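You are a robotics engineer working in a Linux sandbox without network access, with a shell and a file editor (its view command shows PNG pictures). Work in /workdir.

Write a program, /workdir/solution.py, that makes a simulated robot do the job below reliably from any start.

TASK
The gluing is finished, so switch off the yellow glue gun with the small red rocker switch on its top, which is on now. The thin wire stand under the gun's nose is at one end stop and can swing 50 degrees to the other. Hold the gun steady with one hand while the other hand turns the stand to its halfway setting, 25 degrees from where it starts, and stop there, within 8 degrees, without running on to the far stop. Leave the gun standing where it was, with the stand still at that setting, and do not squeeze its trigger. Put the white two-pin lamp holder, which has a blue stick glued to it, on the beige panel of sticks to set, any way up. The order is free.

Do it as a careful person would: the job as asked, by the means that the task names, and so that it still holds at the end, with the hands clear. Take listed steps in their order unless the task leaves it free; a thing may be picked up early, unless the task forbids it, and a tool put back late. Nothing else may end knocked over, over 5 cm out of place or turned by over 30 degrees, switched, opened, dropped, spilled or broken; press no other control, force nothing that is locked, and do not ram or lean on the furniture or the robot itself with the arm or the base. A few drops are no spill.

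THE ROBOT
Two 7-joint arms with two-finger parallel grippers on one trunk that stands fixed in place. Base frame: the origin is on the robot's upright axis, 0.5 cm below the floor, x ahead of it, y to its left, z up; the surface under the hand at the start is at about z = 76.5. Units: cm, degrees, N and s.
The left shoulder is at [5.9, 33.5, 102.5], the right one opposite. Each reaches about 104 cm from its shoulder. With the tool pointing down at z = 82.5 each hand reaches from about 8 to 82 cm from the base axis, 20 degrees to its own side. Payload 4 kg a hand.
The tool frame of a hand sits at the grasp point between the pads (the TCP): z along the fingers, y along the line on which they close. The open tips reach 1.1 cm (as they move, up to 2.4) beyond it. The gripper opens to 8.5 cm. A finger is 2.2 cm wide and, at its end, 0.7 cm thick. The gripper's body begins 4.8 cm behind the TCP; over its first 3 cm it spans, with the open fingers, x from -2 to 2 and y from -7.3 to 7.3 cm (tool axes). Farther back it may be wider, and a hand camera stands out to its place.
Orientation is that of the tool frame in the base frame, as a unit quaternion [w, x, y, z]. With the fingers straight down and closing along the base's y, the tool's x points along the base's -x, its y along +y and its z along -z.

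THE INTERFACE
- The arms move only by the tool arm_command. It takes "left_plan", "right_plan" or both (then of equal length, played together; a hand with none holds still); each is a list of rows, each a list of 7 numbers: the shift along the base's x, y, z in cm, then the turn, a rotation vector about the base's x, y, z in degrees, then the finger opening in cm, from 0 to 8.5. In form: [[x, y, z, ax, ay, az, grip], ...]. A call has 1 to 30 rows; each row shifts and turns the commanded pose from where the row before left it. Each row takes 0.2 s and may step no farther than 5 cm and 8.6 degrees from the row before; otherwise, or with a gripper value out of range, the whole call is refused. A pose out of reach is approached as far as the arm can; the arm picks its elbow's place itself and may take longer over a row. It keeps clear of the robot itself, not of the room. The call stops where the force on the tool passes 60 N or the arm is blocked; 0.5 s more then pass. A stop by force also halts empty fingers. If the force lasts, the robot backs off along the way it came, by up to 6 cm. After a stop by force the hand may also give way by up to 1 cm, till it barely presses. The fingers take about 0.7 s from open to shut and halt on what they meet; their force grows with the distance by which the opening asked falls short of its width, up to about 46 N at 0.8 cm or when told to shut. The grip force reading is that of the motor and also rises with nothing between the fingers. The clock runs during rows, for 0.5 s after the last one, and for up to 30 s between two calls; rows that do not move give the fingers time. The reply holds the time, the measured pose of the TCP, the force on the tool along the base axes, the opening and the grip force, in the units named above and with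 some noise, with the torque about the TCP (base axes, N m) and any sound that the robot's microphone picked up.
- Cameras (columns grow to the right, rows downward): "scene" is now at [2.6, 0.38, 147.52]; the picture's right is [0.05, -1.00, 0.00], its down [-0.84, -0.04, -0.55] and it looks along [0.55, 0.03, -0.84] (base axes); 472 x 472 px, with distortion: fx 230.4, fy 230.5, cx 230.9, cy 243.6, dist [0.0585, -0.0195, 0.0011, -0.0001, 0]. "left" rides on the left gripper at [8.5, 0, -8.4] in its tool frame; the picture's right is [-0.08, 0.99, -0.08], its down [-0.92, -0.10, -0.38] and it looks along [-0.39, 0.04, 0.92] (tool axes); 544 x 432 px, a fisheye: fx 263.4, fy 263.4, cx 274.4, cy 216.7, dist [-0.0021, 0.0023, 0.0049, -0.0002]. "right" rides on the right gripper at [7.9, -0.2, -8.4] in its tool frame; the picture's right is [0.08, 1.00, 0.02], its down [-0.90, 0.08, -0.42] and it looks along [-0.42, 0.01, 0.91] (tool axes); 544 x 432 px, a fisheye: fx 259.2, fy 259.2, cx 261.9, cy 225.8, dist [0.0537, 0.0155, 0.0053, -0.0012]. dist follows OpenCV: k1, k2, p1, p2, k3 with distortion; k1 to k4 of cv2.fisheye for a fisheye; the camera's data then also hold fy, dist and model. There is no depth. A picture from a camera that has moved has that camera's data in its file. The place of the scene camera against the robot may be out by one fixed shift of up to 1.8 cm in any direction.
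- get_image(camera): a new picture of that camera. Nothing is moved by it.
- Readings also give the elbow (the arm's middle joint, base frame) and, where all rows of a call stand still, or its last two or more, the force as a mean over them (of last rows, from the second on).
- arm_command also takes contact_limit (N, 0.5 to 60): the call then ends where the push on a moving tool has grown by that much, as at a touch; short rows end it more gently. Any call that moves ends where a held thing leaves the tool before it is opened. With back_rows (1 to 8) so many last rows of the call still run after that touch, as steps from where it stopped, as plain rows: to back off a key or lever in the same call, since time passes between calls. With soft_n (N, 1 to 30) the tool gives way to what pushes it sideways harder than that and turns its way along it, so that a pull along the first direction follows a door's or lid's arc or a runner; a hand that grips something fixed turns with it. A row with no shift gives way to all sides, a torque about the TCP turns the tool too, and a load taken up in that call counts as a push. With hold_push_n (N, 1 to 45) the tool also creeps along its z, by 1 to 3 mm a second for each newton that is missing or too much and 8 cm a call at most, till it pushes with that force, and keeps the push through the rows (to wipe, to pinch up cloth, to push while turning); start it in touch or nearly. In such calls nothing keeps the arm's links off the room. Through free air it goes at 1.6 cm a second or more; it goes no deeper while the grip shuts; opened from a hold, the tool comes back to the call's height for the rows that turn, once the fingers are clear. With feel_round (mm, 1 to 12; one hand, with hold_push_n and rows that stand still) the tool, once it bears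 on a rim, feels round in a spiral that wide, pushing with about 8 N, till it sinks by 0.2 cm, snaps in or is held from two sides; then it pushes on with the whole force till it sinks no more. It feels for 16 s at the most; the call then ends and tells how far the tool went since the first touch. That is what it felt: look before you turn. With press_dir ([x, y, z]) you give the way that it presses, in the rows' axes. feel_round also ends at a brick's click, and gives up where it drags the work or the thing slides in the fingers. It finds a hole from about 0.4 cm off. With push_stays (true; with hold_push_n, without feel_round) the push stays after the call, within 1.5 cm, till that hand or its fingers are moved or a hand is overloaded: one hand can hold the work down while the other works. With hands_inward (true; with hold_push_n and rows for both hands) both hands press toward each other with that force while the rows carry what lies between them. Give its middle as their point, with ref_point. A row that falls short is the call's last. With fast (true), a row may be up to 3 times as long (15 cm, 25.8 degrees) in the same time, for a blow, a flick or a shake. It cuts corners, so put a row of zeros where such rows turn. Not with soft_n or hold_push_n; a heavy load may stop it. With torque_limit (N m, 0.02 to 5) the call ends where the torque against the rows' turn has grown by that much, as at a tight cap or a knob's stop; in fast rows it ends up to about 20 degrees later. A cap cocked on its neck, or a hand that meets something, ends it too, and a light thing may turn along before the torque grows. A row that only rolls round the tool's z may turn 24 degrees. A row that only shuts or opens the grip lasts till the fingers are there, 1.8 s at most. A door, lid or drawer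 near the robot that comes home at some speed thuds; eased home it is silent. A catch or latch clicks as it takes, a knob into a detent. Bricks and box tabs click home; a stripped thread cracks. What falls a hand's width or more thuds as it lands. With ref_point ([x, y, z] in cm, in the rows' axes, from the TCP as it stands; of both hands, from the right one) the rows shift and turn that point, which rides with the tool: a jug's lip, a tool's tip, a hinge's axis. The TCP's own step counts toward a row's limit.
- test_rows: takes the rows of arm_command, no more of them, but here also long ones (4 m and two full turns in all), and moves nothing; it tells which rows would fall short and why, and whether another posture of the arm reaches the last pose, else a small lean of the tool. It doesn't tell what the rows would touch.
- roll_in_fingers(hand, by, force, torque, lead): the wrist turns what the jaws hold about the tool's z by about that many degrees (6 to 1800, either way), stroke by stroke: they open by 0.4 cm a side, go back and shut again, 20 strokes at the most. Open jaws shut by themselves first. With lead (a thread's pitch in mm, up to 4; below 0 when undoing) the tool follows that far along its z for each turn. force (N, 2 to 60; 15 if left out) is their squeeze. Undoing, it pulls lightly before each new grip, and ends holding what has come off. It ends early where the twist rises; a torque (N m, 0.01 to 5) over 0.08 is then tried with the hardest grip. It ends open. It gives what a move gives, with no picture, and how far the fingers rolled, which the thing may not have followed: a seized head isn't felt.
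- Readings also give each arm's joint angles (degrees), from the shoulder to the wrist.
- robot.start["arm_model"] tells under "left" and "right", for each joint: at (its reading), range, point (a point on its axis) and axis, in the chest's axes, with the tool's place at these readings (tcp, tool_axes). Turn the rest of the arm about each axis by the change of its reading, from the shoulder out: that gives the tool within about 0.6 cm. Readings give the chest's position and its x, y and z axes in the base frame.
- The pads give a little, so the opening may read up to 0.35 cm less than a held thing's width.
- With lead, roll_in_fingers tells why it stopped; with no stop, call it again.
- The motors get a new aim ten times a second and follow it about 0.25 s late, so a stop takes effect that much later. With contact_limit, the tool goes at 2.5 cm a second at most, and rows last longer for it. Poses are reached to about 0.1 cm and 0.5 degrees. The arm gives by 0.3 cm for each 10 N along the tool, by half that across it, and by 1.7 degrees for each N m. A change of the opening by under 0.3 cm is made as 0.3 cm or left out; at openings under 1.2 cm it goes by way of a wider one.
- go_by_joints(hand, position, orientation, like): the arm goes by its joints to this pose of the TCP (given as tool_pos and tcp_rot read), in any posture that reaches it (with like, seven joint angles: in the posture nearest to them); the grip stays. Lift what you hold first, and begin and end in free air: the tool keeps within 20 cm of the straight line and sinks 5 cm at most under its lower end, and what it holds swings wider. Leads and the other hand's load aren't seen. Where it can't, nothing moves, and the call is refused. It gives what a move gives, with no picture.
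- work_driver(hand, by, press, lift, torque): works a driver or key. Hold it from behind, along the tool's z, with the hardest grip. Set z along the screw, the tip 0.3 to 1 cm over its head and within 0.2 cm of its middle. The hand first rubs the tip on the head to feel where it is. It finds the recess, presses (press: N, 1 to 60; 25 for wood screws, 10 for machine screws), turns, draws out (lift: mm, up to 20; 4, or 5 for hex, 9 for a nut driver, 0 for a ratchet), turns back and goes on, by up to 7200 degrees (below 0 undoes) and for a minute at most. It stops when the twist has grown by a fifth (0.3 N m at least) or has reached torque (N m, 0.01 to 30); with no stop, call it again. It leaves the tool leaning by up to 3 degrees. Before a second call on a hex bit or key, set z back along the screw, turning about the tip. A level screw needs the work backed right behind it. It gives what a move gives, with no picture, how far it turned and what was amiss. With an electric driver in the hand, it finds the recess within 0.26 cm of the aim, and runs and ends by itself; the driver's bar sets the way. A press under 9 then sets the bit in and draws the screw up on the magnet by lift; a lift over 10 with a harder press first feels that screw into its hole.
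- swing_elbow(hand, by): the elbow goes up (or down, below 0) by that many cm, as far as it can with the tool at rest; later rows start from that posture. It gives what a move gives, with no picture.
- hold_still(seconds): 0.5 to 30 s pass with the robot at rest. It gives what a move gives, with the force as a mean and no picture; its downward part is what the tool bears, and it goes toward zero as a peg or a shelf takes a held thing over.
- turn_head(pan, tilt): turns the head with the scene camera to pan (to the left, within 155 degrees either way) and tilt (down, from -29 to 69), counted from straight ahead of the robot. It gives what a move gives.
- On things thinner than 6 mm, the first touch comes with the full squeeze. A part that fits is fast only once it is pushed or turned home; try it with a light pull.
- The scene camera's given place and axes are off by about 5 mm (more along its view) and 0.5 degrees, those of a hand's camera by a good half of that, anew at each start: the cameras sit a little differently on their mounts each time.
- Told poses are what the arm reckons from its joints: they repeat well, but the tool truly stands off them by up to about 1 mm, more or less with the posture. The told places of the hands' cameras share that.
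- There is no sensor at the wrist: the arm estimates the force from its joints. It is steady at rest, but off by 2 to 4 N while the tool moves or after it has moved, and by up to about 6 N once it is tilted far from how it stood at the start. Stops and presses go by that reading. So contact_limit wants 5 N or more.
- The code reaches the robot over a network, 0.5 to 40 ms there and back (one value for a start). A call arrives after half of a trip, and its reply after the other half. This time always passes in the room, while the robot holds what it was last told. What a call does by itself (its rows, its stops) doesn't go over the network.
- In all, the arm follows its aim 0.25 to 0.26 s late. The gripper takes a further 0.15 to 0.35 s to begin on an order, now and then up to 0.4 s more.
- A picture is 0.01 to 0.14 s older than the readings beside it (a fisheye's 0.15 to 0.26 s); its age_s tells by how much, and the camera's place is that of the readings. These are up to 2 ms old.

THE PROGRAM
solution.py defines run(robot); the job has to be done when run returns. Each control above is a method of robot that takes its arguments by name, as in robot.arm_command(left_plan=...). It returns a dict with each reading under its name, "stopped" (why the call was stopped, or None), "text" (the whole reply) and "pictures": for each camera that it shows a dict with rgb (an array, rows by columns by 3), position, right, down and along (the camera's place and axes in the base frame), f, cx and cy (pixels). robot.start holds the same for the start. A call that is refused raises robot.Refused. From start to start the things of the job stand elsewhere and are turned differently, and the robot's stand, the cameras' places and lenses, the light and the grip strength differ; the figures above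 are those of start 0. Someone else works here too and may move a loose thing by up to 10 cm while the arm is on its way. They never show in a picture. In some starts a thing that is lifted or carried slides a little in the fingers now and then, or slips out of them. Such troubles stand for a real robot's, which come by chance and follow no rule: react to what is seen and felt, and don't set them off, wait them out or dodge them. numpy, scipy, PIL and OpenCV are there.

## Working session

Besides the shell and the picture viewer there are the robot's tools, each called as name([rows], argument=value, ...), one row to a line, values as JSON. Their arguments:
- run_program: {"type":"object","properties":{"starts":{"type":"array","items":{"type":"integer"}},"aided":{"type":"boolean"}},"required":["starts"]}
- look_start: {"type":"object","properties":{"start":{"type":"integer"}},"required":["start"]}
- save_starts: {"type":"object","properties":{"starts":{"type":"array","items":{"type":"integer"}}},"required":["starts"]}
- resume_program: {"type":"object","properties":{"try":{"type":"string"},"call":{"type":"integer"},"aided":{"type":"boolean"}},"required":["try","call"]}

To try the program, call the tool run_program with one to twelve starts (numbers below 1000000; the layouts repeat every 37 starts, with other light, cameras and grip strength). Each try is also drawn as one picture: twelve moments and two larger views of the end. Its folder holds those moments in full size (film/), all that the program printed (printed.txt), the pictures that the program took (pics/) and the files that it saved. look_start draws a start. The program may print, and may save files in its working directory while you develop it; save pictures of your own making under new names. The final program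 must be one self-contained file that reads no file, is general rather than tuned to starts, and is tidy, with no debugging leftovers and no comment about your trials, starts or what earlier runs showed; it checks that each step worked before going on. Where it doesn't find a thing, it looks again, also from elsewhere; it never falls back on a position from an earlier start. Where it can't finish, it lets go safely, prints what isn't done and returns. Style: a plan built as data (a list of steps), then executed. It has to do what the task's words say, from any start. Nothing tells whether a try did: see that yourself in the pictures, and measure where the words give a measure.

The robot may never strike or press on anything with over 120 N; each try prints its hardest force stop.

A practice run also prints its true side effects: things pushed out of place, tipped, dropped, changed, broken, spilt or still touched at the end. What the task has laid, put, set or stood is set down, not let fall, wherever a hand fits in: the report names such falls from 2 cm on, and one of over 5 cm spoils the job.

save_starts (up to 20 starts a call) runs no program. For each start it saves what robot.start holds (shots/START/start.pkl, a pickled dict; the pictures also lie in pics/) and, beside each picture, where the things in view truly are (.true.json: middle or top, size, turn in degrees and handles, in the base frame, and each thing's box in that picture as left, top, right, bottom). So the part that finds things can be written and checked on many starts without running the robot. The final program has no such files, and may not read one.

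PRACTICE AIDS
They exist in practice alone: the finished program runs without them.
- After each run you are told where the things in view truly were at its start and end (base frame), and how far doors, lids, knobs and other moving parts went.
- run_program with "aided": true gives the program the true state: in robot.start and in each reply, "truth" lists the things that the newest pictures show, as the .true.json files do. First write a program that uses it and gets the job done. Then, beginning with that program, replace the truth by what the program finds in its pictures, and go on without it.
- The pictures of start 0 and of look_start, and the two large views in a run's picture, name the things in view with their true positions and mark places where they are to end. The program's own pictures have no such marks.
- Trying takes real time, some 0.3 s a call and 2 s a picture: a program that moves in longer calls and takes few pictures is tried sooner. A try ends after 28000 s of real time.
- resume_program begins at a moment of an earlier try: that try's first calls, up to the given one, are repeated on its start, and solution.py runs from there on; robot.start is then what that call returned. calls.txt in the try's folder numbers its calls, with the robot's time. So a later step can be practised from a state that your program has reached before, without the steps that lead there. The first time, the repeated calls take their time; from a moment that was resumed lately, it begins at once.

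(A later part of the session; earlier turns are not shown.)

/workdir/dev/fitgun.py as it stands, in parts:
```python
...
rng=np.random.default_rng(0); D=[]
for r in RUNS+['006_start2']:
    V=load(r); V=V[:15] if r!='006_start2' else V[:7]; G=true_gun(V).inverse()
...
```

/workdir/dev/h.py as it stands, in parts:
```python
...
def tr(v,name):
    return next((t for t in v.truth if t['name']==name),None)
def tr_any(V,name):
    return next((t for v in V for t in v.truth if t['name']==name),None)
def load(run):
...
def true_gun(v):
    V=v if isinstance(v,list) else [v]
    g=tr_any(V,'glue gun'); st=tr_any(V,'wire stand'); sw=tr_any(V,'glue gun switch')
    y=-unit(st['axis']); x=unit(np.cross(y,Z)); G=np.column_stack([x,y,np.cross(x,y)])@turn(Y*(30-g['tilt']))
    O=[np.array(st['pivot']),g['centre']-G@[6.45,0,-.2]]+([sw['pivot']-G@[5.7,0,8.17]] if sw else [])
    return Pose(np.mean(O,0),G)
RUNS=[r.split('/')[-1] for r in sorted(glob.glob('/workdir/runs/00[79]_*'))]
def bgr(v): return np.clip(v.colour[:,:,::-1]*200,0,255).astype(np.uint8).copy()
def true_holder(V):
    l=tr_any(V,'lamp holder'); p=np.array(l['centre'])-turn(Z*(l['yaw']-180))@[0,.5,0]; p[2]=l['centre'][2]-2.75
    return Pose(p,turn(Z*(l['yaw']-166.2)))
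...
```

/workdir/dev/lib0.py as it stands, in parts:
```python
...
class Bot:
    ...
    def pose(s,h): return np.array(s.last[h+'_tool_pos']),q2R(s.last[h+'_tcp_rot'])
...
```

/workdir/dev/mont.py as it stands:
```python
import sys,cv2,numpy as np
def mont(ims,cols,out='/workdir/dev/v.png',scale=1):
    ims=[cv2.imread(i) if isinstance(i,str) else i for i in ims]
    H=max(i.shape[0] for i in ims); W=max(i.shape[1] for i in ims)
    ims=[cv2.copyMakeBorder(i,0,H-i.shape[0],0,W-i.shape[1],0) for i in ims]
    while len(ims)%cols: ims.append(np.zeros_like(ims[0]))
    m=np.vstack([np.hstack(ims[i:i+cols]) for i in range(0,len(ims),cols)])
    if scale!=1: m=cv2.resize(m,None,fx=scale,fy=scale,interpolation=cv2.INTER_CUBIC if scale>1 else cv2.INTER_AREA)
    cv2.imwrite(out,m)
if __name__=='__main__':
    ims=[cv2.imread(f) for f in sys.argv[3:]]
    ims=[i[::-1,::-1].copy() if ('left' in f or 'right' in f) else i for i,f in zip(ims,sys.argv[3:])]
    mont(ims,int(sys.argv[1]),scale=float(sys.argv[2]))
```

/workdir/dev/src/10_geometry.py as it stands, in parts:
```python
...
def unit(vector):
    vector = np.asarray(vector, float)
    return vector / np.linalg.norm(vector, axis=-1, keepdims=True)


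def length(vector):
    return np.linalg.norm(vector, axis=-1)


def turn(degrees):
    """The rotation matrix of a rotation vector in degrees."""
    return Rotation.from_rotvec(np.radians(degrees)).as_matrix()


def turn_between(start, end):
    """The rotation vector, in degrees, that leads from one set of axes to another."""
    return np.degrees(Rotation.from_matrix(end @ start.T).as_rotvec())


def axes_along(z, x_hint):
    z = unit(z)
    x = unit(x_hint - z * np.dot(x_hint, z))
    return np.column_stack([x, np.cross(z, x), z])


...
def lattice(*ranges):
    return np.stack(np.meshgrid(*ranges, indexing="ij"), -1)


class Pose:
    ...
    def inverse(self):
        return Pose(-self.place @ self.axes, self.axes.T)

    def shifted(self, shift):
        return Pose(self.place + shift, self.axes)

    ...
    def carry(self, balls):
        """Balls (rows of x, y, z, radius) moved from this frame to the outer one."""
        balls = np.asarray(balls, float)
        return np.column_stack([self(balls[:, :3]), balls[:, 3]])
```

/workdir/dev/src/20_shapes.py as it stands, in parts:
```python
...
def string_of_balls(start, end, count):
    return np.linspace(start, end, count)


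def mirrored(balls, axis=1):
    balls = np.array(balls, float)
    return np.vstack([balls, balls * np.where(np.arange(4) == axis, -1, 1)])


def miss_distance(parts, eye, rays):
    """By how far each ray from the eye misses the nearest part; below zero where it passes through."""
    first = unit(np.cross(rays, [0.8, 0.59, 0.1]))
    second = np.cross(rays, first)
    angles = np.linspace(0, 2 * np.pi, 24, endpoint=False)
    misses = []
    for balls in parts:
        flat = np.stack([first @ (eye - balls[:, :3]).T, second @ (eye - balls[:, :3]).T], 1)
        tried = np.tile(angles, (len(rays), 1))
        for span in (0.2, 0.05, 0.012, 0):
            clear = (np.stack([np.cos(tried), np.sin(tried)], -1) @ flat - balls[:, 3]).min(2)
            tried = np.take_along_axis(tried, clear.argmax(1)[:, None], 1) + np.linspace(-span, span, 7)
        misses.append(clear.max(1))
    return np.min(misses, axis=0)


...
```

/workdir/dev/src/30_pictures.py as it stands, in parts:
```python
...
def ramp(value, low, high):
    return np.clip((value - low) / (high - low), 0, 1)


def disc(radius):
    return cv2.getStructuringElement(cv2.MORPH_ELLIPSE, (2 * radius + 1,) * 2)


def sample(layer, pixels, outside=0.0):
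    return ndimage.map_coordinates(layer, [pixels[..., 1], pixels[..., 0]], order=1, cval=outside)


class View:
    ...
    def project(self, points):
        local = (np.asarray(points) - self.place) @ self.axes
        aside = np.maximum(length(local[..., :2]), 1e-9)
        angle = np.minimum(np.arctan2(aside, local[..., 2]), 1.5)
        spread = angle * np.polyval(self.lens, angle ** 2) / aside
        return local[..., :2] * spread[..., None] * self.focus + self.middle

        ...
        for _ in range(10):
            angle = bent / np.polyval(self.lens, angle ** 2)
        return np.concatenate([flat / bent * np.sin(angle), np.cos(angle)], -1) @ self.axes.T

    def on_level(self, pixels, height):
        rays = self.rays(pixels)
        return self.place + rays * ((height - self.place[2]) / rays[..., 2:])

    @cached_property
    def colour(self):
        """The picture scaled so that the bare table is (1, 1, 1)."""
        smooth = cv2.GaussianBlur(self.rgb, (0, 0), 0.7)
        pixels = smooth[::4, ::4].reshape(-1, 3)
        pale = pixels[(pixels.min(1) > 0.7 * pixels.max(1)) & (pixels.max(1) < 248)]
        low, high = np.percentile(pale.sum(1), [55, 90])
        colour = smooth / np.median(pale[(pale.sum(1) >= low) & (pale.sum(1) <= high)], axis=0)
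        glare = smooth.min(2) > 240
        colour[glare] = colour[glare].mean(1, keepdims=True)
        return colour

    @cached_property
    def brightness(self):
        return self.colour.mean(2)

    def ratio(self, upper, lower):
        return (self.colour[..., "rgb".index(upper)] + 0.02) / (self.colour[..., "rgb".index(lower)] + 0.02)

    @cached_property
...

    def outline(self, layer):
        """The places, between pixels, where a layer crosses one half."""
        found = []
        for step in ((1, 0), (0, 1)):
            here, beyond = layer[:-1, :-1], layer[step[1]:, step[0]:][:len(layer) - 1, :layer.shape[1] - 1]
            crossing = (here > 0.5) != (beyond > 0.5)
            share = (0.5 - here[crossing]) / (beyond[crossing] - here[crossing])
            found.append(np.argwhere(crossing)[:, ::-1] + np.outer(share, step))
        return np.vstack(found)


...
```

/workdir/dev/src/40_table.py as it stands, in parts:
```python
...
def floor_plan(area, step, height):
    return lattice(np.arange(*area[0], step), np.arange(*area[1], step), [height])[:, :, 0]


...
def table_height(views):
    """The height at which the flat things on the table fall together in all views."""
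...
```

View /workdir/dev/v.png

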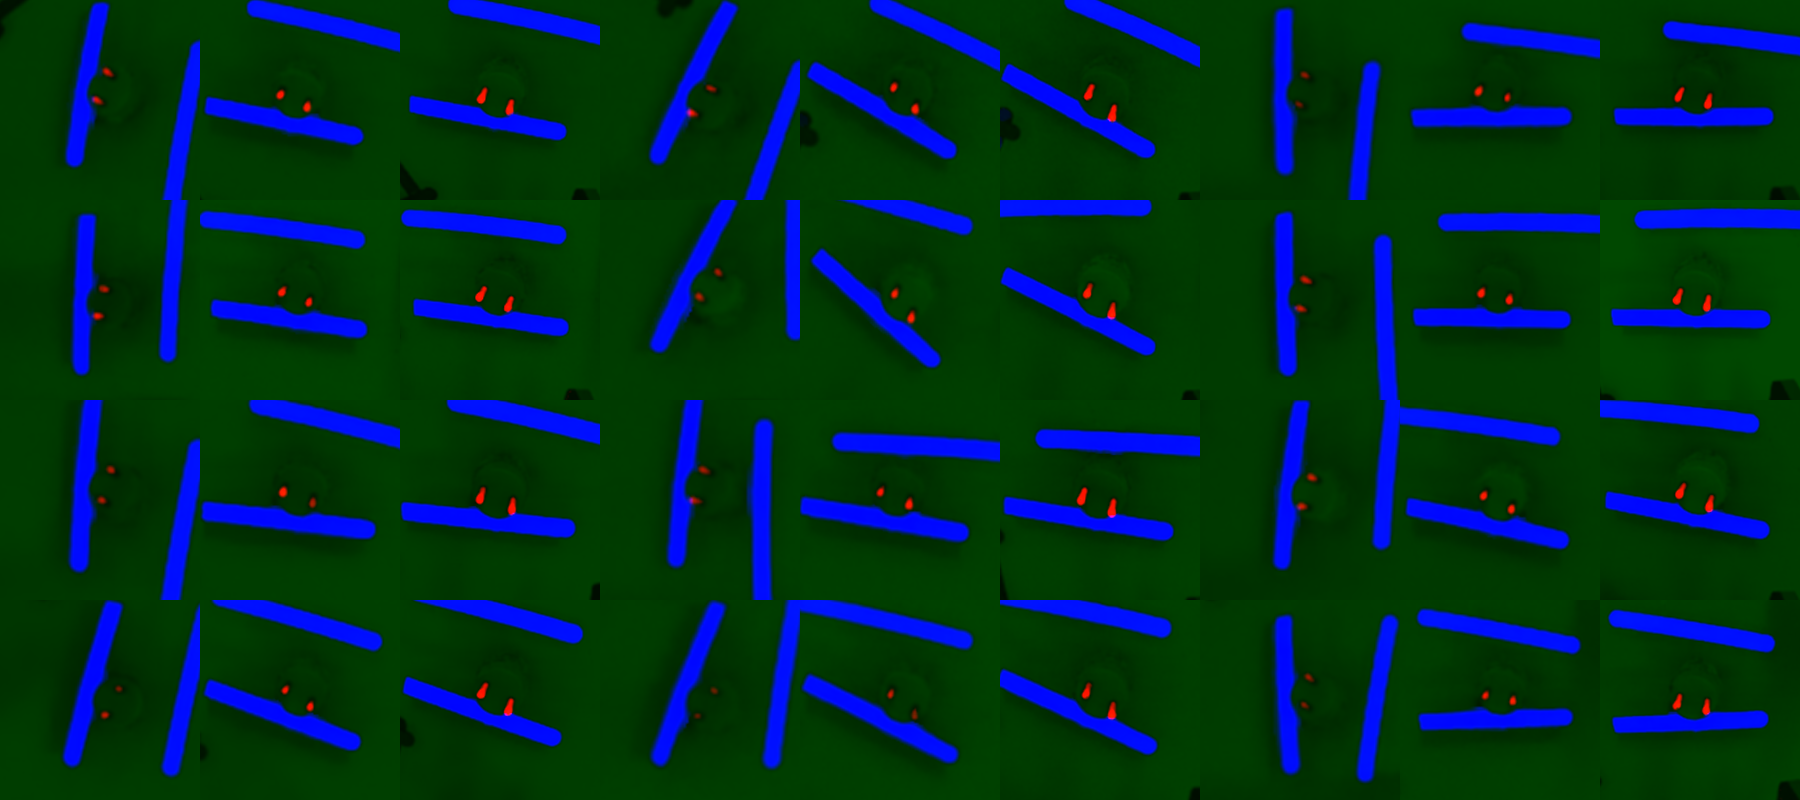

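```bash
cd /workdir/dev && python3 - <<'E'
p='src/30_pictures.py'; s=open(p).read()
s=s.replace('''    @cached_property
    def blue(self):
        """Narrow blue things, darker than what is round them."""
        green = self.colour[..., 1] + 0.01
        darkness = 1 - green / cv2.morphologyEx(green, cv2.MORPH_CLOSE, disc(13))
        hue = cv2.dilate(ramp(cv2.blur(self.ratio("b", "g"), (3, 3)), 1.25, 1.55), disc(2))
        return np.minimum(hue, ramp(darkness, 0.15, 0.75))
''','''    def darkness(self, radius):
        """How much darker narrow things are than what is round them."""
        green = self.colour[..., 1] + 0.01
        return 1 - green / cv2.morphologyEx(green, cv2.MORPH_CLOSE, disc(radius))

    @cached_property
    def blue(self):
        hue = cv2.dilate(ramp(cv2.blur(self.ratio("b", "g"), (3, 3)), 1.25, 1.55), disc(2))
        return np.minimum(hue, ramp(self.darkness(13), 0.15, 0.75))
''')
s=s.replace('''    @cached_property
    def brown(self):
        """Brass and bare wood."""
        return np.minimum(ramp(self.ratio("b", "r"), 0.94, 0.76), ramp(self.ratio("g", "r"), 0.6, 0.75))
''','''    @cached_property
    def brown(self):
        return np.minimum(ramp(self.ratio("b", "r"), 0.94, 0.76), ramp(self.ratio("b", "g"), 0.4, 0.55))

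    @cached_property
    def brass(self):
        return np.minimum(self.brown, ramp(self.darkness(5), 0.1, 0.35))

    @cached_property
    def beige(self):
        return np.minimum(self.brown, ramp(self.colour[..., 1], 0.35, 0.55))
''')
open(p,'w').write(s)
p='src/20_shapes.py'; s=open(p).read()
s=s.replace('''def miss_distance(parts, eye, rays):
    """By how far each ray from the eye misses the nearest part; below zero where it passes through."""
    first = unit(np.cross(rays, [0.8, 0.59, 0.1]))
    second = np.cross(rays, first)
''','''def miss_distance(parts, eyes, rays):
    """By how far each ray misses the nearest part; below zero where it passes through."""
    first = unit(np.cross(rays, [0.8, 0.59, 0.1]))
    across = np.stack([first, np.cross(rays, first)], 1)
''')
s=s.replace("flat = np.stack([first @ (eye - balls[:, :3]).T, second @ (eye - balls[:, :3]).T], 1)","flat = across @ (eyes[..., None] - balls[:, :3].T)")
open(p,'w').write(s)
E
cat > t9.py <<'E'
from h import *
V=load('006_start2')
ims=[]
for i,v in enumerate(V):
    sw=tr(v,'glue gun switch')
    if sw and v.hand=='left':
        p=np.array(sw['pivot']); c=v.project(p); d=length(v.place-p); s=260*2/d
        M=np.array([[125/s,0,125-c[0]*125/s],[0,125/s,125-c[1]*125/s]])
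        im=cv2.warpAffine(bgr(v),M,(250,250),flags=cv2.INTER_CUBIC); cv2.putText(im,f"{i} {sw['now']}",(5,15),0,.5,(255,255,255)); ims.append(im)
print(sw or [tr(v,'glue gun switch') for v in V][1])
for r in RUNS:
    V=load(r); v=V[11]; sw=tr(v,'glue gun switch')
    p=np.array(sw['pivot']); c=v.project(p); d=length(v.place-p); s=260*2/d
    M=np.array([[125/s,0,125-c[0]*125/s],[0,125/s,125-c[1]*125/s]])
    im=cv2.warpAffine(bgr(v),M,(250,250),flags=cv2.INTER_CUBIC); cv2.putText(im,f"{sw['now']}",(5,15),0,.5,(255,255,255)); ims.append(im)
    for q in v.outline(v.red): cv2.circle(im,tuple((M@[*q,1]).astype(int)),1,(0,255,0))
mont(ims,6)
E
python3 t9.py
```

```text
{'name': 'glue gun switch', 'centre': [86.7, -7.0, 88.7], 'moves': 'turns', 'axis': [0.99, -0.11, 0.0], 'pivot': [86.7, -7.0, 88.7], 'now': -10.0, 'shut_open': [-10.0, 10.0]}
```

View /workdir/dev/v.png

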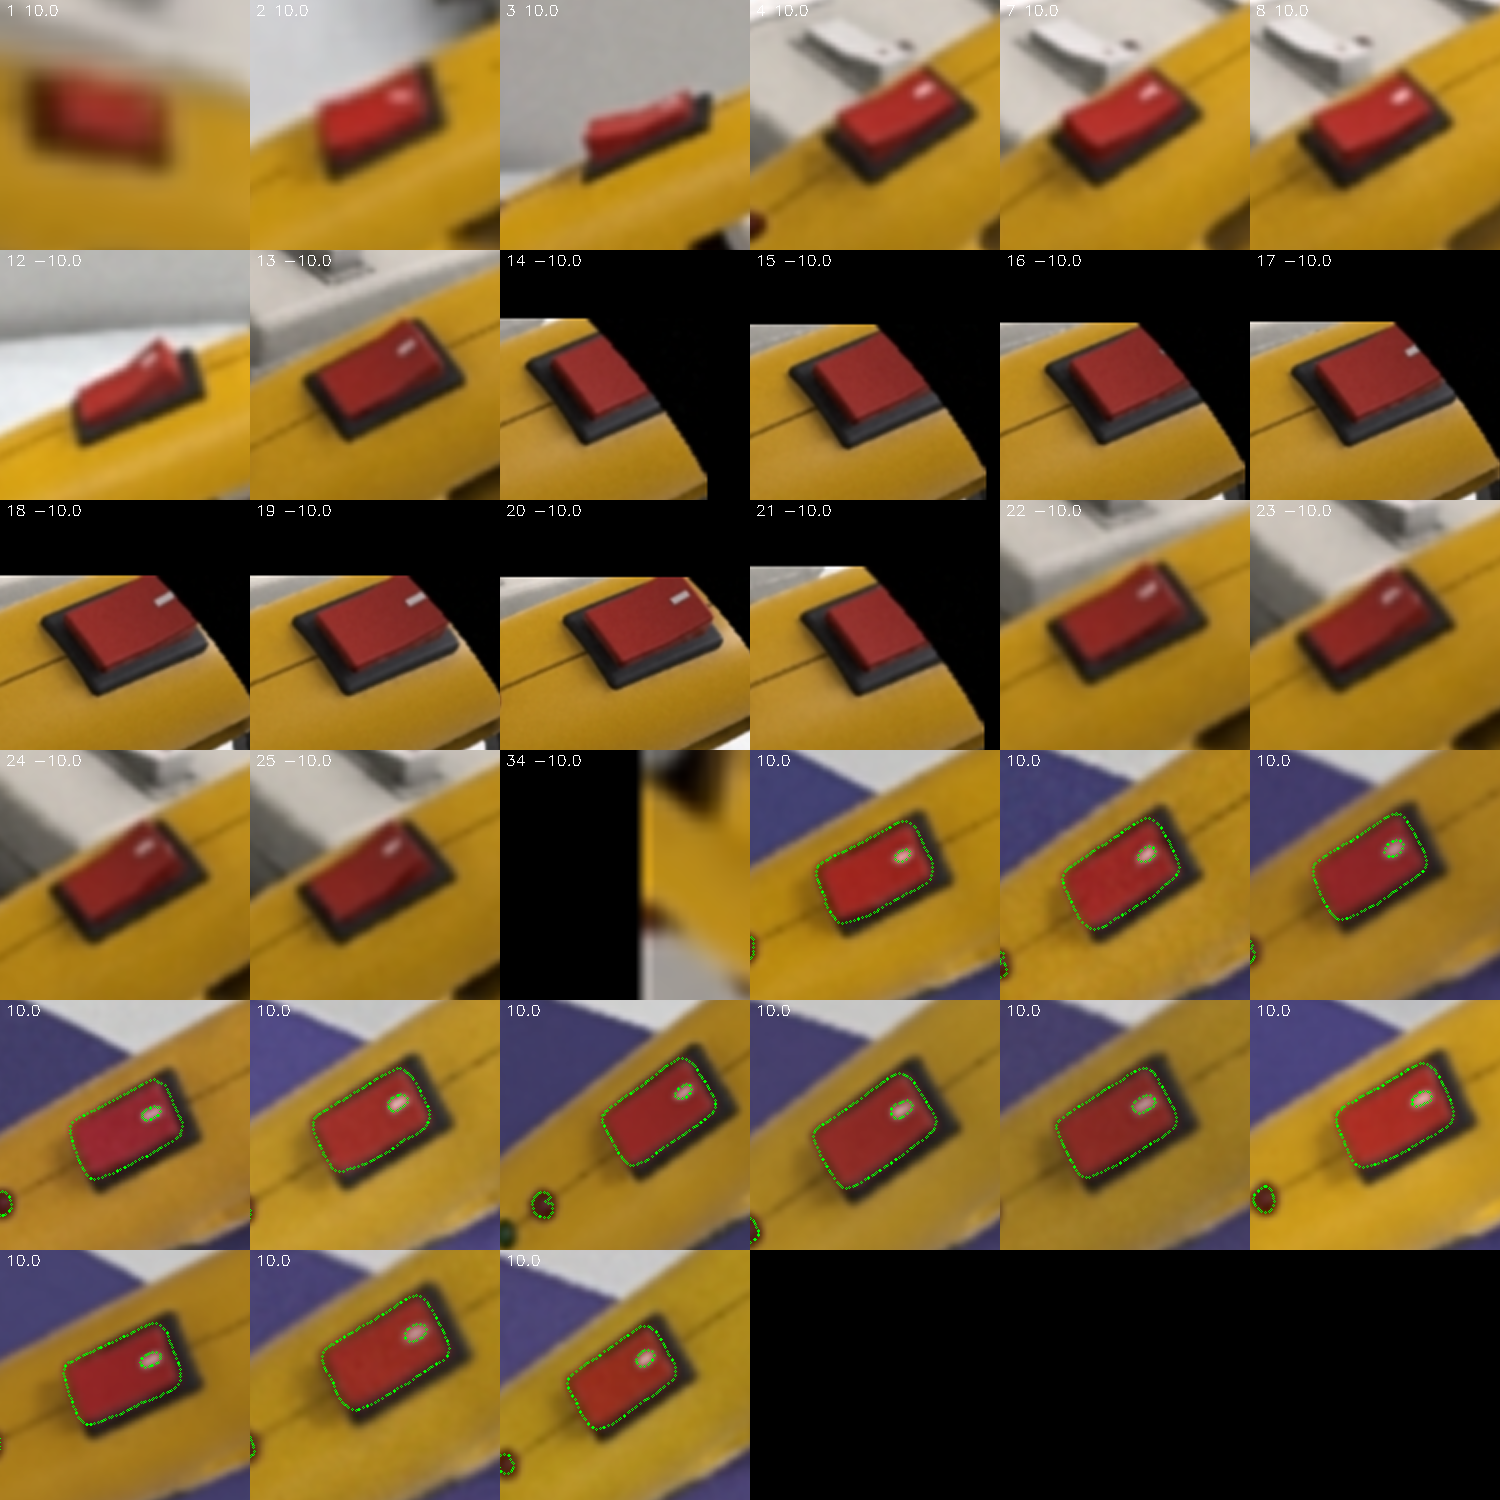

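```bash
cd /workdir/dev && cat > fitgun2.py <<'E'
from h import *
barrel=np.array([[-2.76,.12,.97,1.0],[-1.36,.2,2.29,1.21],[-.02,.55,.69,.88],[1.57,.18,4.23,1.34],[2.99,.16,2.43,1.21],[5.17,.05,6.31,1.26],[9.8,.6,8.96,.76],[10.7,.69,7.14,.69]])
handle=np.array([[6.34,.14,6.49,1.09],[9.5,.76,5.3,.53],[15.23,.3,-3.4,.84],[16.48,.2,-1.97,1.28]])
nozzle=np.array([[-3.6,0,.25,.65],[-4.8,0,-.5,.28]])
B=Pose((5.7,0,8.17),turn(-Y*30))
rocker=B.carry([[-.6,.3,.2,.18],[.55,.3,.15,.18]])
rng=np.random.default_rng(0); D=[]
x0=np.vstack([barrel,handle,nozzle,rocker]).ravel()
def parts(x,l):
    b=x.reshape(-1,4)
    return [mirrored(b[:8]),mirrored(b[8:12])] if l==0 else [b[12:14]*[1,0,1,1],mirrored(b[14:])]
for r in RUNS+['006_start2']:
    V=load(r); V=V[:15] if r!='006_start2' else V[:7]; G=true_gun(V).inverse()
    for v in V:
        eye=G(v.place); d=length(eye-[6,0,3])
        if d>40: continue
        R=[]
        for l,lay in enumerate((v.yellow,v.red)):
            px=v.outline(lay); px=px[sample(v.usable,px)>.99]
            rays=v.rays(px)@G.axes.T
            if len(rays): rays=rays[abs(miss_distance(parts(x0,l),eye,rays))<.5]
            R.append(rays[rng.permutation(len(rays))[:(160 if r=='006_start2' else 60)//(1+2*l)]])
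        if len(R[0])>=50: D.append((eye,R))
print(len(D))
sh=np.zeros((len(D),3)); x=x0.copy()
RA=[np.vstack([R[l] for e,R in D]) for l in(0,1)]; ID=[np.concatenate([[i]*len(R[l]) for i,(e,R) in enumerate(D)]).astype(int) for l in(0,1)]; E=np.array([e for e,R in D])
for it in range(3):
    for i,(e,R) in enumerate(D):
        g=lambda s:np.concatenate([miss_distance(parts(x,l),e+s,R[l]) for l in(0,1) if len(R[l])]+[np.tile(s*.25,8)])
        sh[i]=least_squares(g,sh[i],jac=lambda s:np.stack([(g(s+e*.02)-g(s))/.02 for e in np.eye(3)],1),loss='cauchy',f_scale=.08,max_nfev=8).x
    print('along',np.mean(np.sum(sh*unit(E-[6,0,3]),1)),sh.mean(0))
    sh-=sh.mean(0); u=unit(E-[6,0,3]); sh-=u*np.mean(np.sum(sh*u,1))
    f=lambda x:np.concatenate([miss_distance(parts(x,l),(E+sh)[ID[l]],RA[l]) for l in(0,1)]+[(x-x0)*.15])
    x=least_squares(f,x,loss='cauchy',f_scale=.08,max_nfev=6,jac=lambda x:np.stack([(f(x+e*.02)-f0)/.02 for f0 in [f(x)] for e in np.eye(len(x))],1)).x
    print(it,np.percentile(abs(f(x)),[50,80,95]),sh.mean(0),sh.std(0))
print(x.reshape(-1,4).round(2).tolist())
E
time python3 fitgun2.py
```

```text
82
along 0.0203834410233329 [ 0.1  -0.02  0.01]
0 [0.04 0.1  0.32] [ 0.    0.   -0.01] [0.14 0.13 0.12]
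along -0.004903896271650374 [-0.01 -0.   -0.  ]
1 [0.03 0.1  0.3 ] [-0. -0.  0.] [0.14 0.13 0.11]
along -0.008309884652647046 [-0.01 -0.   -0.  ]
2 [0.03 0.1  0.3 ] [-0.   -0.    0.01] [0.14 0.13 0.1 ]
[[-2.8, 0.05, 1.11, 1.09], [-1.54, 0.11, 2.37, 1.23], [-0.04, 0.68, 0.58, 0.71], [1.55, 0.13, 4.35, 1.35], [3.16, -0.01, 2.41, 1.29], [5.27, -0.06, 6.32, 1.39], [9.78, 0.68, 9.02, 0.68], [10.79, 0.95, 7.28, 0.45], [6.27, 0.1, 6.47, 1.08], [9.25, 0.84, 5.46, 0.46], [15.25, -0.0, -3.61, 0.73], [16.36, 0.07, -1.98, 1.31], [-4.12, 0.0, 0.14, 0.69], [-4.55, 0.0, -0.1, 0.53], [5.09, 0.23, 8.09, 0.29], [6.48, 0.6, 8.7, -0.08]]
real	1m5.640s
user	1m6.049s
sys	0m0.619s
```

```bash
cd /workdir/dev && cat > src/50_things.py <<'E'
# ------------------------------------------------------------------------------------ finding things

@dataclass
class Thing:
    name: str
    outlines: dict      # colour layer -> the parts that show in it
    marks: list         # (colour layer, weight, points); a weight below zero marks where the colour is not
    rests: list         # its poses on a table at height zero, but for the heading
    cover: tuple = ()   # parts that may hide marks


def resting(balls, up):
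    axes = axes_along(up, X).T
    return Pose(Z * np.max(balls[:, 3] - balls[:, :3] @ axes[2]), axes)


# The gun's frame: the origin is the stand's pivot, x runs toward the handle and z is up.
PIVOT_HEIGHT = 4.05
ROCKER = Pose((5.7, 0, 8.17), turn(-Y * 30))
GUN_BARREL = mirrored([(-2.8, 0.05, 1.11, 1.09), (-1.54, 0.11, 2.37, 1.23), (-0.04, 0.68, 0.58, 0.71),
                       (1.55, 0.13, 4.35, 1.35), (3.16, 0, 2.41, 1.29), (5.27, 0.06, 6.32, 1.39),
                       (9.78, 0.68, 9.02, 0.68), (10.79, 0.95, 7.28, 0.45)])
GUN_HANDLE = mirrored([(6.27, 0.1, 6.47, 1.08), (9.25, 0.84, 5.46, 0.46), (15.25, 0, -3.61, 0.73),
                       (16.36, 0.07, -1.98, 1.31)])
GUN_NOZZLE = np.array([(-3.7, 0, 0.35, 0.78), (-4.7, 0, -0.22, 0.4)])
GUN_ROCKER = ROCKER.carry(mirrored([(-0.68, 0.33, 0.2, 0.18), (0.62, 0.33, 0.15, 0.18)]))
GUN = Thing(
    "glue gun",
    {"yellow": [GUN_BARREL, GUN_HANDLE], "red": [GUN_NOZZLE, GUN_ROCKER]},
    [("yellow", 0.5, np.linspace((-2, 0, 1.5), (10, 0, 8), 7)),
     ("yellow", 0.3, np.linspace((10.5, 0, 3.5), (15.5, 0, -2.5), 4)),
     ("red", 0.2, np.array([(-4.4, 0, 0), (5.6, 0, 8.35)]))],
    [Pose(Z * PIVOT_HEIGHT)])

# The holder's frame: the origin is the middle of its base, x runs along the stick and z along the pins.
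HOLDER_BODY = np.array([(*turn(Z * angle) @ (radius, 0, height), 0.3) for angle in range(0, 360, 30)
                        for radius, height in ((1.35, 0.3), (1.35, 1.9), (1.1, 3.5))])
HOLDER_STICK = np.array([(x, 2.1 + side * y, 2.8, 0.1) for side in (-1, 1)
                         for x, y in ((5.5, 0.5), (-3.9, 0.5), (-4.2, 0.4), (-4.38, 0.15))])
HOLDER_PINS = [string_of_balls((0.8 * side, -0.2 * side, 4.1, 0.22), (0.8 * side, -0.2 * side, 5.28, 0.22), 2)
               for side in (-1, 1)]
HOLDER_BALLS = np.vstack([HOLDER_BODY, HOLDER_STICK, *HOLDER_PINS])
HOLDER = Thing(
    "lamp holder",
    {"blue": [HOLDER_STICK], "brass": HOLDER_PINS},
    [("blue", 0.65, np.linspace((-4, 2.1, 2.8), (5.1, 2.1, 2.8), 8)),
     ("brass", 0.35, np.array([(0.8, -0.2, 4.7), (-0.8, 0.2, 4.7)])),
     ("blue", -0.3, np.array([(-5.3, 2.1, 2.8), (6.4, 2.1, 2.8), (0, -0.7, 1)]))],
    [resting(HOLDER_BALLS, up) for up in ((0, 0, 1), (-0.51, 0.85, -0.07), (0.65, 0.75, -0.07),
                                          (0, -0.93, 0.36), (0, -0.72, -0.69))],
    (HOLDER_BODY,))

# The panel's frame: the origin is the middle of its top.
PANEL = Thing(
    "panel of sticks",
    {"beige": [mirrored(mirrored([(5, 5, -0.1, 0.1)]), 0)]},
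    [("beige", 1, lattice((-3.8, 0, 3.8), (-3.8, 0, 3.8), (0,)).reshape(-1, 3)),
     ("beige", -1, np.array([turn(Z * angle) @ (7, aside, 0) for angle in range(0, 360, 90) for aside in (-3, 3)]))],
    [Pose(Z * 0.4)])


def evidence(views, layer, points):
    """How much of a colour the views show at some points."""
    total, count = 0, 0.05
    for view in views:
        pixels = view.project(points)
        seen = sample(view.usable, pixels)
        total = total + seen * sample(cv2.dilate(getattr(view, layer), disc(2)), pixels)
        count = count + seen
    return total / np.maximum(count, min(len(views), 2))


def likely_poses(thing, views, area, table):
    """Tries every place and heading in an area, and gives the best two for each way of resting."""
    step, margin = 0.5, 36
    wider = [(low - margin * step, high + margin * step) for low, high in area]
    places = floor_plan(wider, step, table)
    inner = places[margin:-margin, margin:-margin]
    sheets = {}

    def score(pose):
        total = np.zeros(inner.shape[:2])
        for layer, weight, points in thing.marks:
            for i, j, level in np.round(pose(points) / step).astype(int):
                if (layer, level) not in sheets:
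                    sheets[layer, level] = evidence(views, layer, places + Z * level * step)
                total += weight / len(points) * sheets[layer, level][margin + i:i - margin, margin + j:j - margin]
        return total

    for rest in thing.rests:
        poses = [Pose(axes=turn(Z * heading)) @ rest for heading in range(0, 360, 6)]
        scores = np.array([score(pose) for pose in poses])
        for _ in range(2):
            k, i, j = np.unravel_index(scores.argmax(), scores.shape)
            yield poses[k].shifted(inner[i, j])
            scores[np.arange(k - 8, k + 9) % len(poses), max(i - 6, 0):i + 7, max(j - 6, 0):j + 7] = -1


def fit(thing, views, guess, slack=(2, 2, 0.5, 4, 4, 15)):
    """Moves a pose till the thing's outline lies on that in the views. Slack: how far it is likely to be off."""
    sights = {}
    for layer in thing.outlines:
        found = [np.hstack(np.broadcast_arrays(view.place, view.rays(view.outline(layer)))) for view in views]
        sights[layer] = np.vstack(found)

    def posed(change):
        return guess @ Pose(change[:3] @ guess.axes, turn(change[3:] @ guess.axes))

    def misses(change, layer, lines):
        back = posed(change).inverse()
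        return miss_distance(thing.outlines[layer], back(lines[:, :3]), lines[:, 3:] @ back.axes.T)

    def misfit(change):
        return np.concatenate([misses(change, *each) for each in near.items()] + [np.tile(0.05 * change / slack, 9)])

    def slopes(change):
        here = misfit(change)
        return np.column_stack([(misfit(change + nudge) - here) / nudge.sum()
                                for nudge in np.diag([0.02] * 3 + [0.2] * 3)])

    change = np.zeros(6)
    for gate in (1.2, 0.5, 0.3):
        sights = {layer: lines[abs(misses(change, layer, lines)) < 2.5] for layer, lines in sights.items()}
        near = {layer: lines[abs(misses(change, layer, lines)) < gate] for layer, lines in sights.items()}
        near = {layer: lines[::1 + len(lines) // 300] for layer, lines in near.items()}
        change = least_squares(misfit, change, slopes, loss="cauchy", f_scale=gate / 3, x_scale=slack, max_nfev=10).x
    return posed(change)


def likeness(thing, views, pose):
    """How well the views bear a pose out, up to 1."""
    return sum(weight * evidence(views, layer, pose(points)).mean() for layer, weight, points in thing.marks)

E
python3 - <<'E'
p='/workdir/dev/src/30_pictures.py'; s=open(p).read()
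s=s.replace('''    def outline(self, layer):
        """The places, between pixels, where a layer crosses one half."""
        found = []
''','''    def outline(self, name):
        """The places, between pixels, where a colour layer crosses one half."""
        layer, found = getattr(self, name), []
''').replace("        return np.vstack(found)\n","        found = np.vstack(found)\n        return found[sample(self.usable, found) > 0.99]\n")
open(p,'w').write(s)
E
cat >> h.py <<'E'
def overlay(v,thing,pose,half=13,size=400,mid=(0,0,0)):
    p=pose(mid); c=v.project(p); s=260*half/length(v.place-p); k=size/2/s
    M=np.array([[k,0,size/2-c[0]*k],[0,k,size/2-c[1]*k]])
    im=cv2.warpAffine(bgr(v),M,(size,size),flags=cv2.INTER_CUBIC)
    g=(lattice(np.arange(0,size,2),np.arange(0,size,2))[...,::-1].reshape(-1,2)+.5-M[:,2])/k
    B=pose.inverse()
    for l,parts in thing.outlines.items():
        m=cv2.resize(miss_distance(parts,B(v.place),v.rays(g)@B.axes.T).reshape(size//2,-1),(size,size))
        cv2.drawContours(im,cv2.findContours((m<0).astype(np.uint8),1,1)[0],-1,(0,255,0),1)
    return im
E
cat > t10.py <<'E'
from h import *
V=load('006_start2'); G=true_gun(V[:7])
ims=[overlay(V[i],GUN,G,15,560,(6,0,2)) for i in(2,3,4,5)]
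V=load('009_start7'); G=true_gun(V)
ims+=[overlay(V[i],GUN,G,15,560,(6,0,2)) for i in(7,11)]
mont(ims,3)
E
python3 t10.py
```

```text
(no output)
```

View /workdir/dev/v.png

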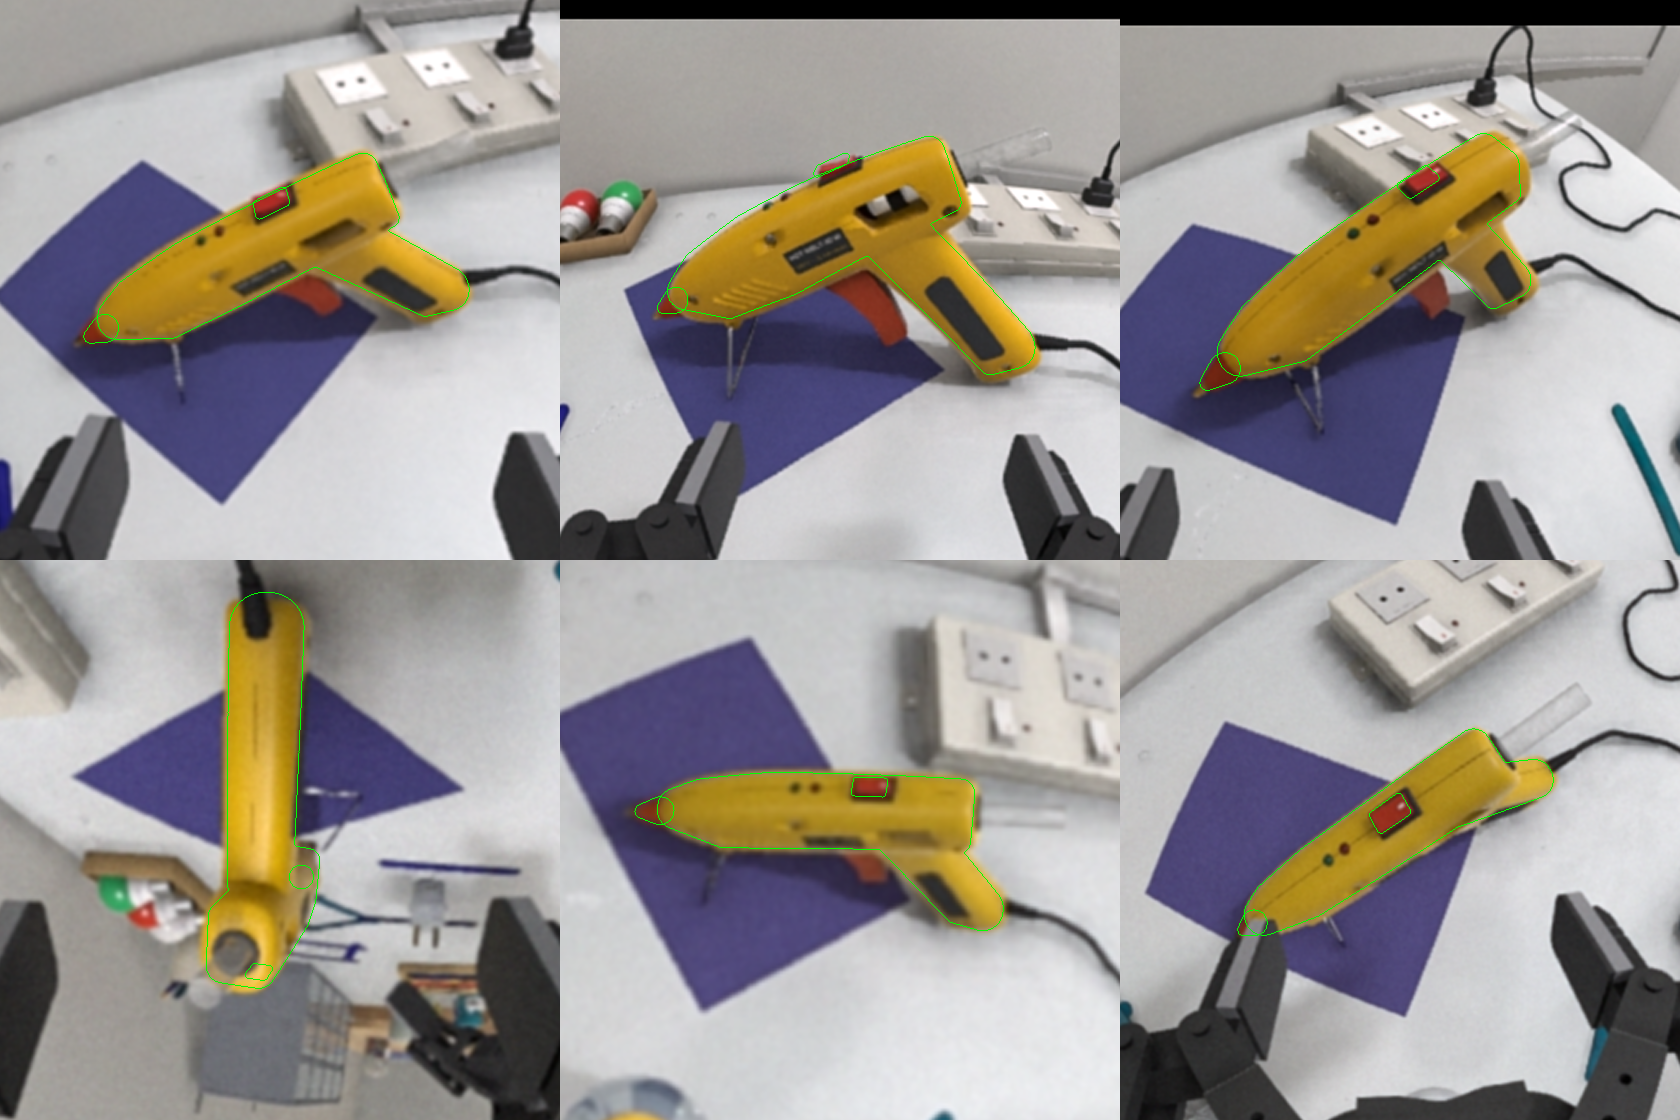

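```bash
cd /workdir/dev && cat > t11.py <<'E'
from h import *
def err(P,T,pt=(0,0,0)): return np.r_[T.inverse()(P(pt))-pt,turn_between(T.axes,P.axes)@T.axes]
for r in RUNS[int(sys.argv[1])::2]:
    V=load(r); W=V[:9]; t=table_height(W)
    pn=tr_any(V,'stick panel')
    for thing,T,close in((GUN,true_gun(V),V[9:12]),(HOLDER,true_holder(V),V[12:14]),(PANEL,Pose(np.add(pn['centre'],Z*.2)),None)):
        t0=time.time(); C=list(likely_poses(thing,W,WORK_AREA,t)); t1=time.time()
        F=[fit(thing,W,c) for c in C]; L=np.array([likeness(thing,W,f) for f in F]); P=F[L.argmax()]
        print(r,thing.name[:5],L,err(P,T),round(t1-t0,1),round(time.time()-t1,1))
        if close:
            Q=fit(thing,close,P); print('     close',round(likeness(thing,close,Q),2),err(Q,T),*([err(Q,T,p)[:3] for p in((5.7,0,8.2),(13.5,0,0))] if thing is GUN else []))
E
export OMP_NUM_THREADS=1 OPENBLAS_NUM_THREADS=1; python3 t11.py 0 > a.txt & python3 t11.py 1 > b.txt; wait; cat a.txt b.txt
```

```text
007_start2 glue  [0.93 0.77] [-0.01  0.27 -0.21  1.76 -2.21  0.22] 0.7 1.5
     close 0.97 [-0.04  0.07 -0.13  0.02  0.31 -0.04] [ 0.01  0.07 -0.16] [-0.04  0.06 -0.2 ]
007_start2 lamp  [0.55 0.52 0.52 0.47 0.48 0.43 0.71 0.64 0.66 0.68] [ -4.39  34.21   2.45 -83.79  -2.37   1.45] 1.5 4.6
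     close 0.04 [ -5.23  35.81   2.6  -82.65   7.12  -6.89]
007_start2 panel [0.99 0.98] [ 0.77 -0.04 -0.48  0.61  4.   67.37] 0.1 0.5
009_start13 glue  [0.9  0.78] [-0.11  0.09 -0.09 -0.04  0.31  0.22] 0.7 1.6
     close 0.96 [ 0.04  0.12 -0.2  -0.09  0.02  0.  ] [ 0.05  0.13 -0.2 ] [ 0.04  0.12 -0.2 ]
009_start13 lamp  [0.58 0.62 0.62 0.5  0.5  0.4  0.63 0.55 0.71 0.58] [   5.51   38.69    5.13 -149.55   14.43   -9.94] 1.5 4.3
     close 0.35 [   3.77   32.5     7.92 -128.27   16.58   -9.72]
009_start13 panel [0.96 0.96] [ 0.32 -0.38  0.33  3.47  4.36 48.54] 0.1 0.6
009_start18 glue  [0.86 0.73] [-0.22 -0.1  -0.09  1.06 -0.39  0.89] 0.7 1.3
     close 0.96 [-0.    0.12 -0.36  0.17  0.58  0.12] [ 0.08  0.11 -0.42] [-0.    0.15 -0.5 ]
009_start18 lamp  [0.48 0.47 0.54 0.44 0.48 0.47 0.62 0.59 0.61 0.61] [  -8.65   40.27    1.13    1.75   96.03 -144.35] 1.4 4.2
     close 0.0 [  -8.65   40.27    1.13    1.75   96.03 -144.35]
009_start18 panel [0.98 0.98] [-0.   -0.35  0.24  4.81  0.44  0.56] 0.1 0.6
009_start26 glue  [0.84 0.7 ] [ 0.29  0.02 -0.37  0.75  0.11  1.04] 0.7 1.5
     close 0.94 [-0.16  0.05  0.14  1.17  0.55  0.64] [-0.08 -0.05  0.08] [-0.16  0.2   0.01]
009_start26 lamp  [0.55 0.57 0.47 0.43 0.45 0.33 0.68 0.71 0.71 0.58] [   2.01   37.13    4.18 -131.91    8.03  -10.75] 1.5 4.0
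     close 0.33 [   1.79   36.48    4.58 -128.97   10.01  -12.21]
009_start26 panel [0.99 0.99] [ -0.12  -0.03   0.11   5.55  -0.97 137.43] 0.1 0.5
009_start35 glue  [0.91 0.74] [-0.11  0.03 -0.16  2.29  0.07  2.3 ] 0.7 1.6
     close 0.97 [-0.05 -0.09  0.09  0.34  0.58  0.33] [ 0.04 -0.1   0.03] [-0.05 -0.01 -0.05]
009_start35 lamp  [0.7  0.6  0.53 0.48 0.46 0.44 0.69 0.69 0.69 0.65] [-3.22 34.07 -0.3  -2.99  1.04  4.31] 1.5 4.9
     close 0.24 [-3.15 12.22 14.52 -4.35  5.15 14.65]
009_start35 panel [0.93 0.94] [  0.41  -0.12   0.44   7.41  -3.73 115.57] 0.1 0.6
009_start6 glue  [0.91 0.79] [-0.11  0.09 -0.19  0.2  -0.39 -0.17] 0.7 1.6
     close 0.97 [ 0.02  0.05  0.3   0.15 -0.22 -0.08] [-0.01  0.02  0.32] [0.02 0.03 0.35]
009_start6 lamp  [0.44 0.41 0.51 0.42 0.45 0.43 0.53 0.55 0.52 0.52] [  8.15  25.45  -0.1  -27.58 -44.68  98.03] 1.5 4.2
     close 0.63 [  8.3   26.2   -0.52 -24.96 -44.57  98.82]
009_start6 panel [0.96 0.95] [ 0.44 -0.22  0.22  3.5   1.74 57.19] 0.1 0.5
007_start5 glue  [0.9  0.79] [ 0.05  0.02 -0.1   0.94 -0.33  0.6 ] 0.7 1.4
     close 0.97 [ 0.    0.04 -0.14  0.48 -0.1   0.04] [-0.01 -0.03 -0.13] [ 0.    0.05 -0.11]
007_start5 lamp  [0.63 0.55 0.56 0.53 0.52 0.47 0.71 0.68 0.74 0.69] [ -15.91   34.08    4.93 -144.91  -18.54   -4.32] 1.5 4.8
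     close 0.37 [ -14.16   26.31    9.88 -142.19  -13.14   -8.01]
007_start5 panel [0.95 0.95] [ 0.07  0.49 -0.36  1.66 -6.94 72.69] 0.1 0.5
009_start16 glue  [0.88 0.75] [-0.14 -0.14 -0.24  0.65  0.71  1.13] 0.7 1.7
     close 0.97 [-0.11  0.   -0.06  1.35  0.46  1.29] [-0.05 -0.06 -0.1 ] [-0.12  0.31 -0.16]
009_start16 lamp  [0.65 0.55 0.56 0.53 0.46 0.46 0.71 0.61 0.69 0.64] [  3.29  35.28   0.63 -68.55   4.29  -1.9 ] 1.4 4.6
     close 0.37 [  0.9   20.63   9.91 -50.48   3.    -4.07]
009_start16 panel [0.99 0.99] [  0.27  -0.17   0.21   2.02  -5.01 109.39] 0.1 0.5
009_start21 glue  [0.9  0.75] [-0.12  0.08 -0.27  0.42  0.17  0.9 ] 0.6 1.5
     close 0.91 [-0.06 -0.08  0.8   0.89 -1.86  0.37] [-0.33 -0.17  0.98] [-0.07  0.    1.24]
009_start21 lamp  [0.56 0.56 0.57 0.45 0.4  0.47 0.7  0.65 0.7  0.62] [  -1.84   38.82    4.26 -150.8     2.62   -7.02] 1.4 4.9
     close 0.32 [  -3.23   31.09    9.21 -144.23   11.95  -13.32]
009_start21 panel [0.98 0.98] [ -0.11   0.48  -0.65  -5.89  -7.77 157.89] 0.1 0.5
009_start3 glue  [0.86 0.71] [-0.67 -0.25  0.2   1.85  2.34  2.47] 0.7 1.5
     close 0.94 [-0.02  0.04 -0.1   0.28  0.48  0.21] [ 0.05  0.02 -0.15] [-0.02  0.09 -0.21]
009_start3 lamp  [0.45 0.56 0.53 0.43 0.44 0.41 0.56 0.52 0.52 0.51] [-8.92 36.23 -1.39  4.5  -1.85  6.22] 1.5 4.3
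     close 0.31 [-7.02 26.73  4.77 19.82 -1.78  4.08]
009_start3 panel [0.99 0.99] [  0.45   0.37   0.11  -0.35   6.79 128.62] 0.1 0.5
009_start36 glue  [0.91 0.77] [-0.11  0.02 -0.42 -0.18 -0.16  0.06] 0.8 1.6
     close 0.95 [ 0.07  0.08 -0.24  0.23  0.35 -0.32] [ 0.12  0.01 -0.27] [ 0.07  0.   -0.32]
009_start36 lamp  [0.55 0.47 0.48 0.43 0.47 0.4  0.58 0.5  0.5  0.52] [  -3.05   41.84   -1.17  -19.34   59.74 -160.13] 1.5 4.9
     close 0.77 [  -3.23   41.9    -0.38  -16.24   59.92 -158.55]
009_start36 panel [0.98 0.98] [  0.27   0.2   -0.02  -1.31   4.82 113.97] 0.1 0.5
009_start7 glue  [0.88 0.77] [ 0.05  0.15 -0.02 -0.44  0.31  0.01] 0.7 1.8
     close 0.96 [ 0.12  0.02 -0.13  0.22 -0.41  0.19] [ 0.06  0.01 -0.09] [ 0.12  0.06 -0.03]
009_start7 lamp  [0.5  0.52 0.51 0.5  0.48 0.43 0.59 0.57 0.56 0.56] [  7.58  40.57  -0.48 -22.81 -51.65 157.93] 1.5 5.2
     close 0.5 [  5.84  30.53   6.64 -27.12 -41.56 150.72]
009_start7 panel [0.93 0.92] [-0.03  0.11 -0.55  5.9   0.94 17.34] 0.1 0.6
```

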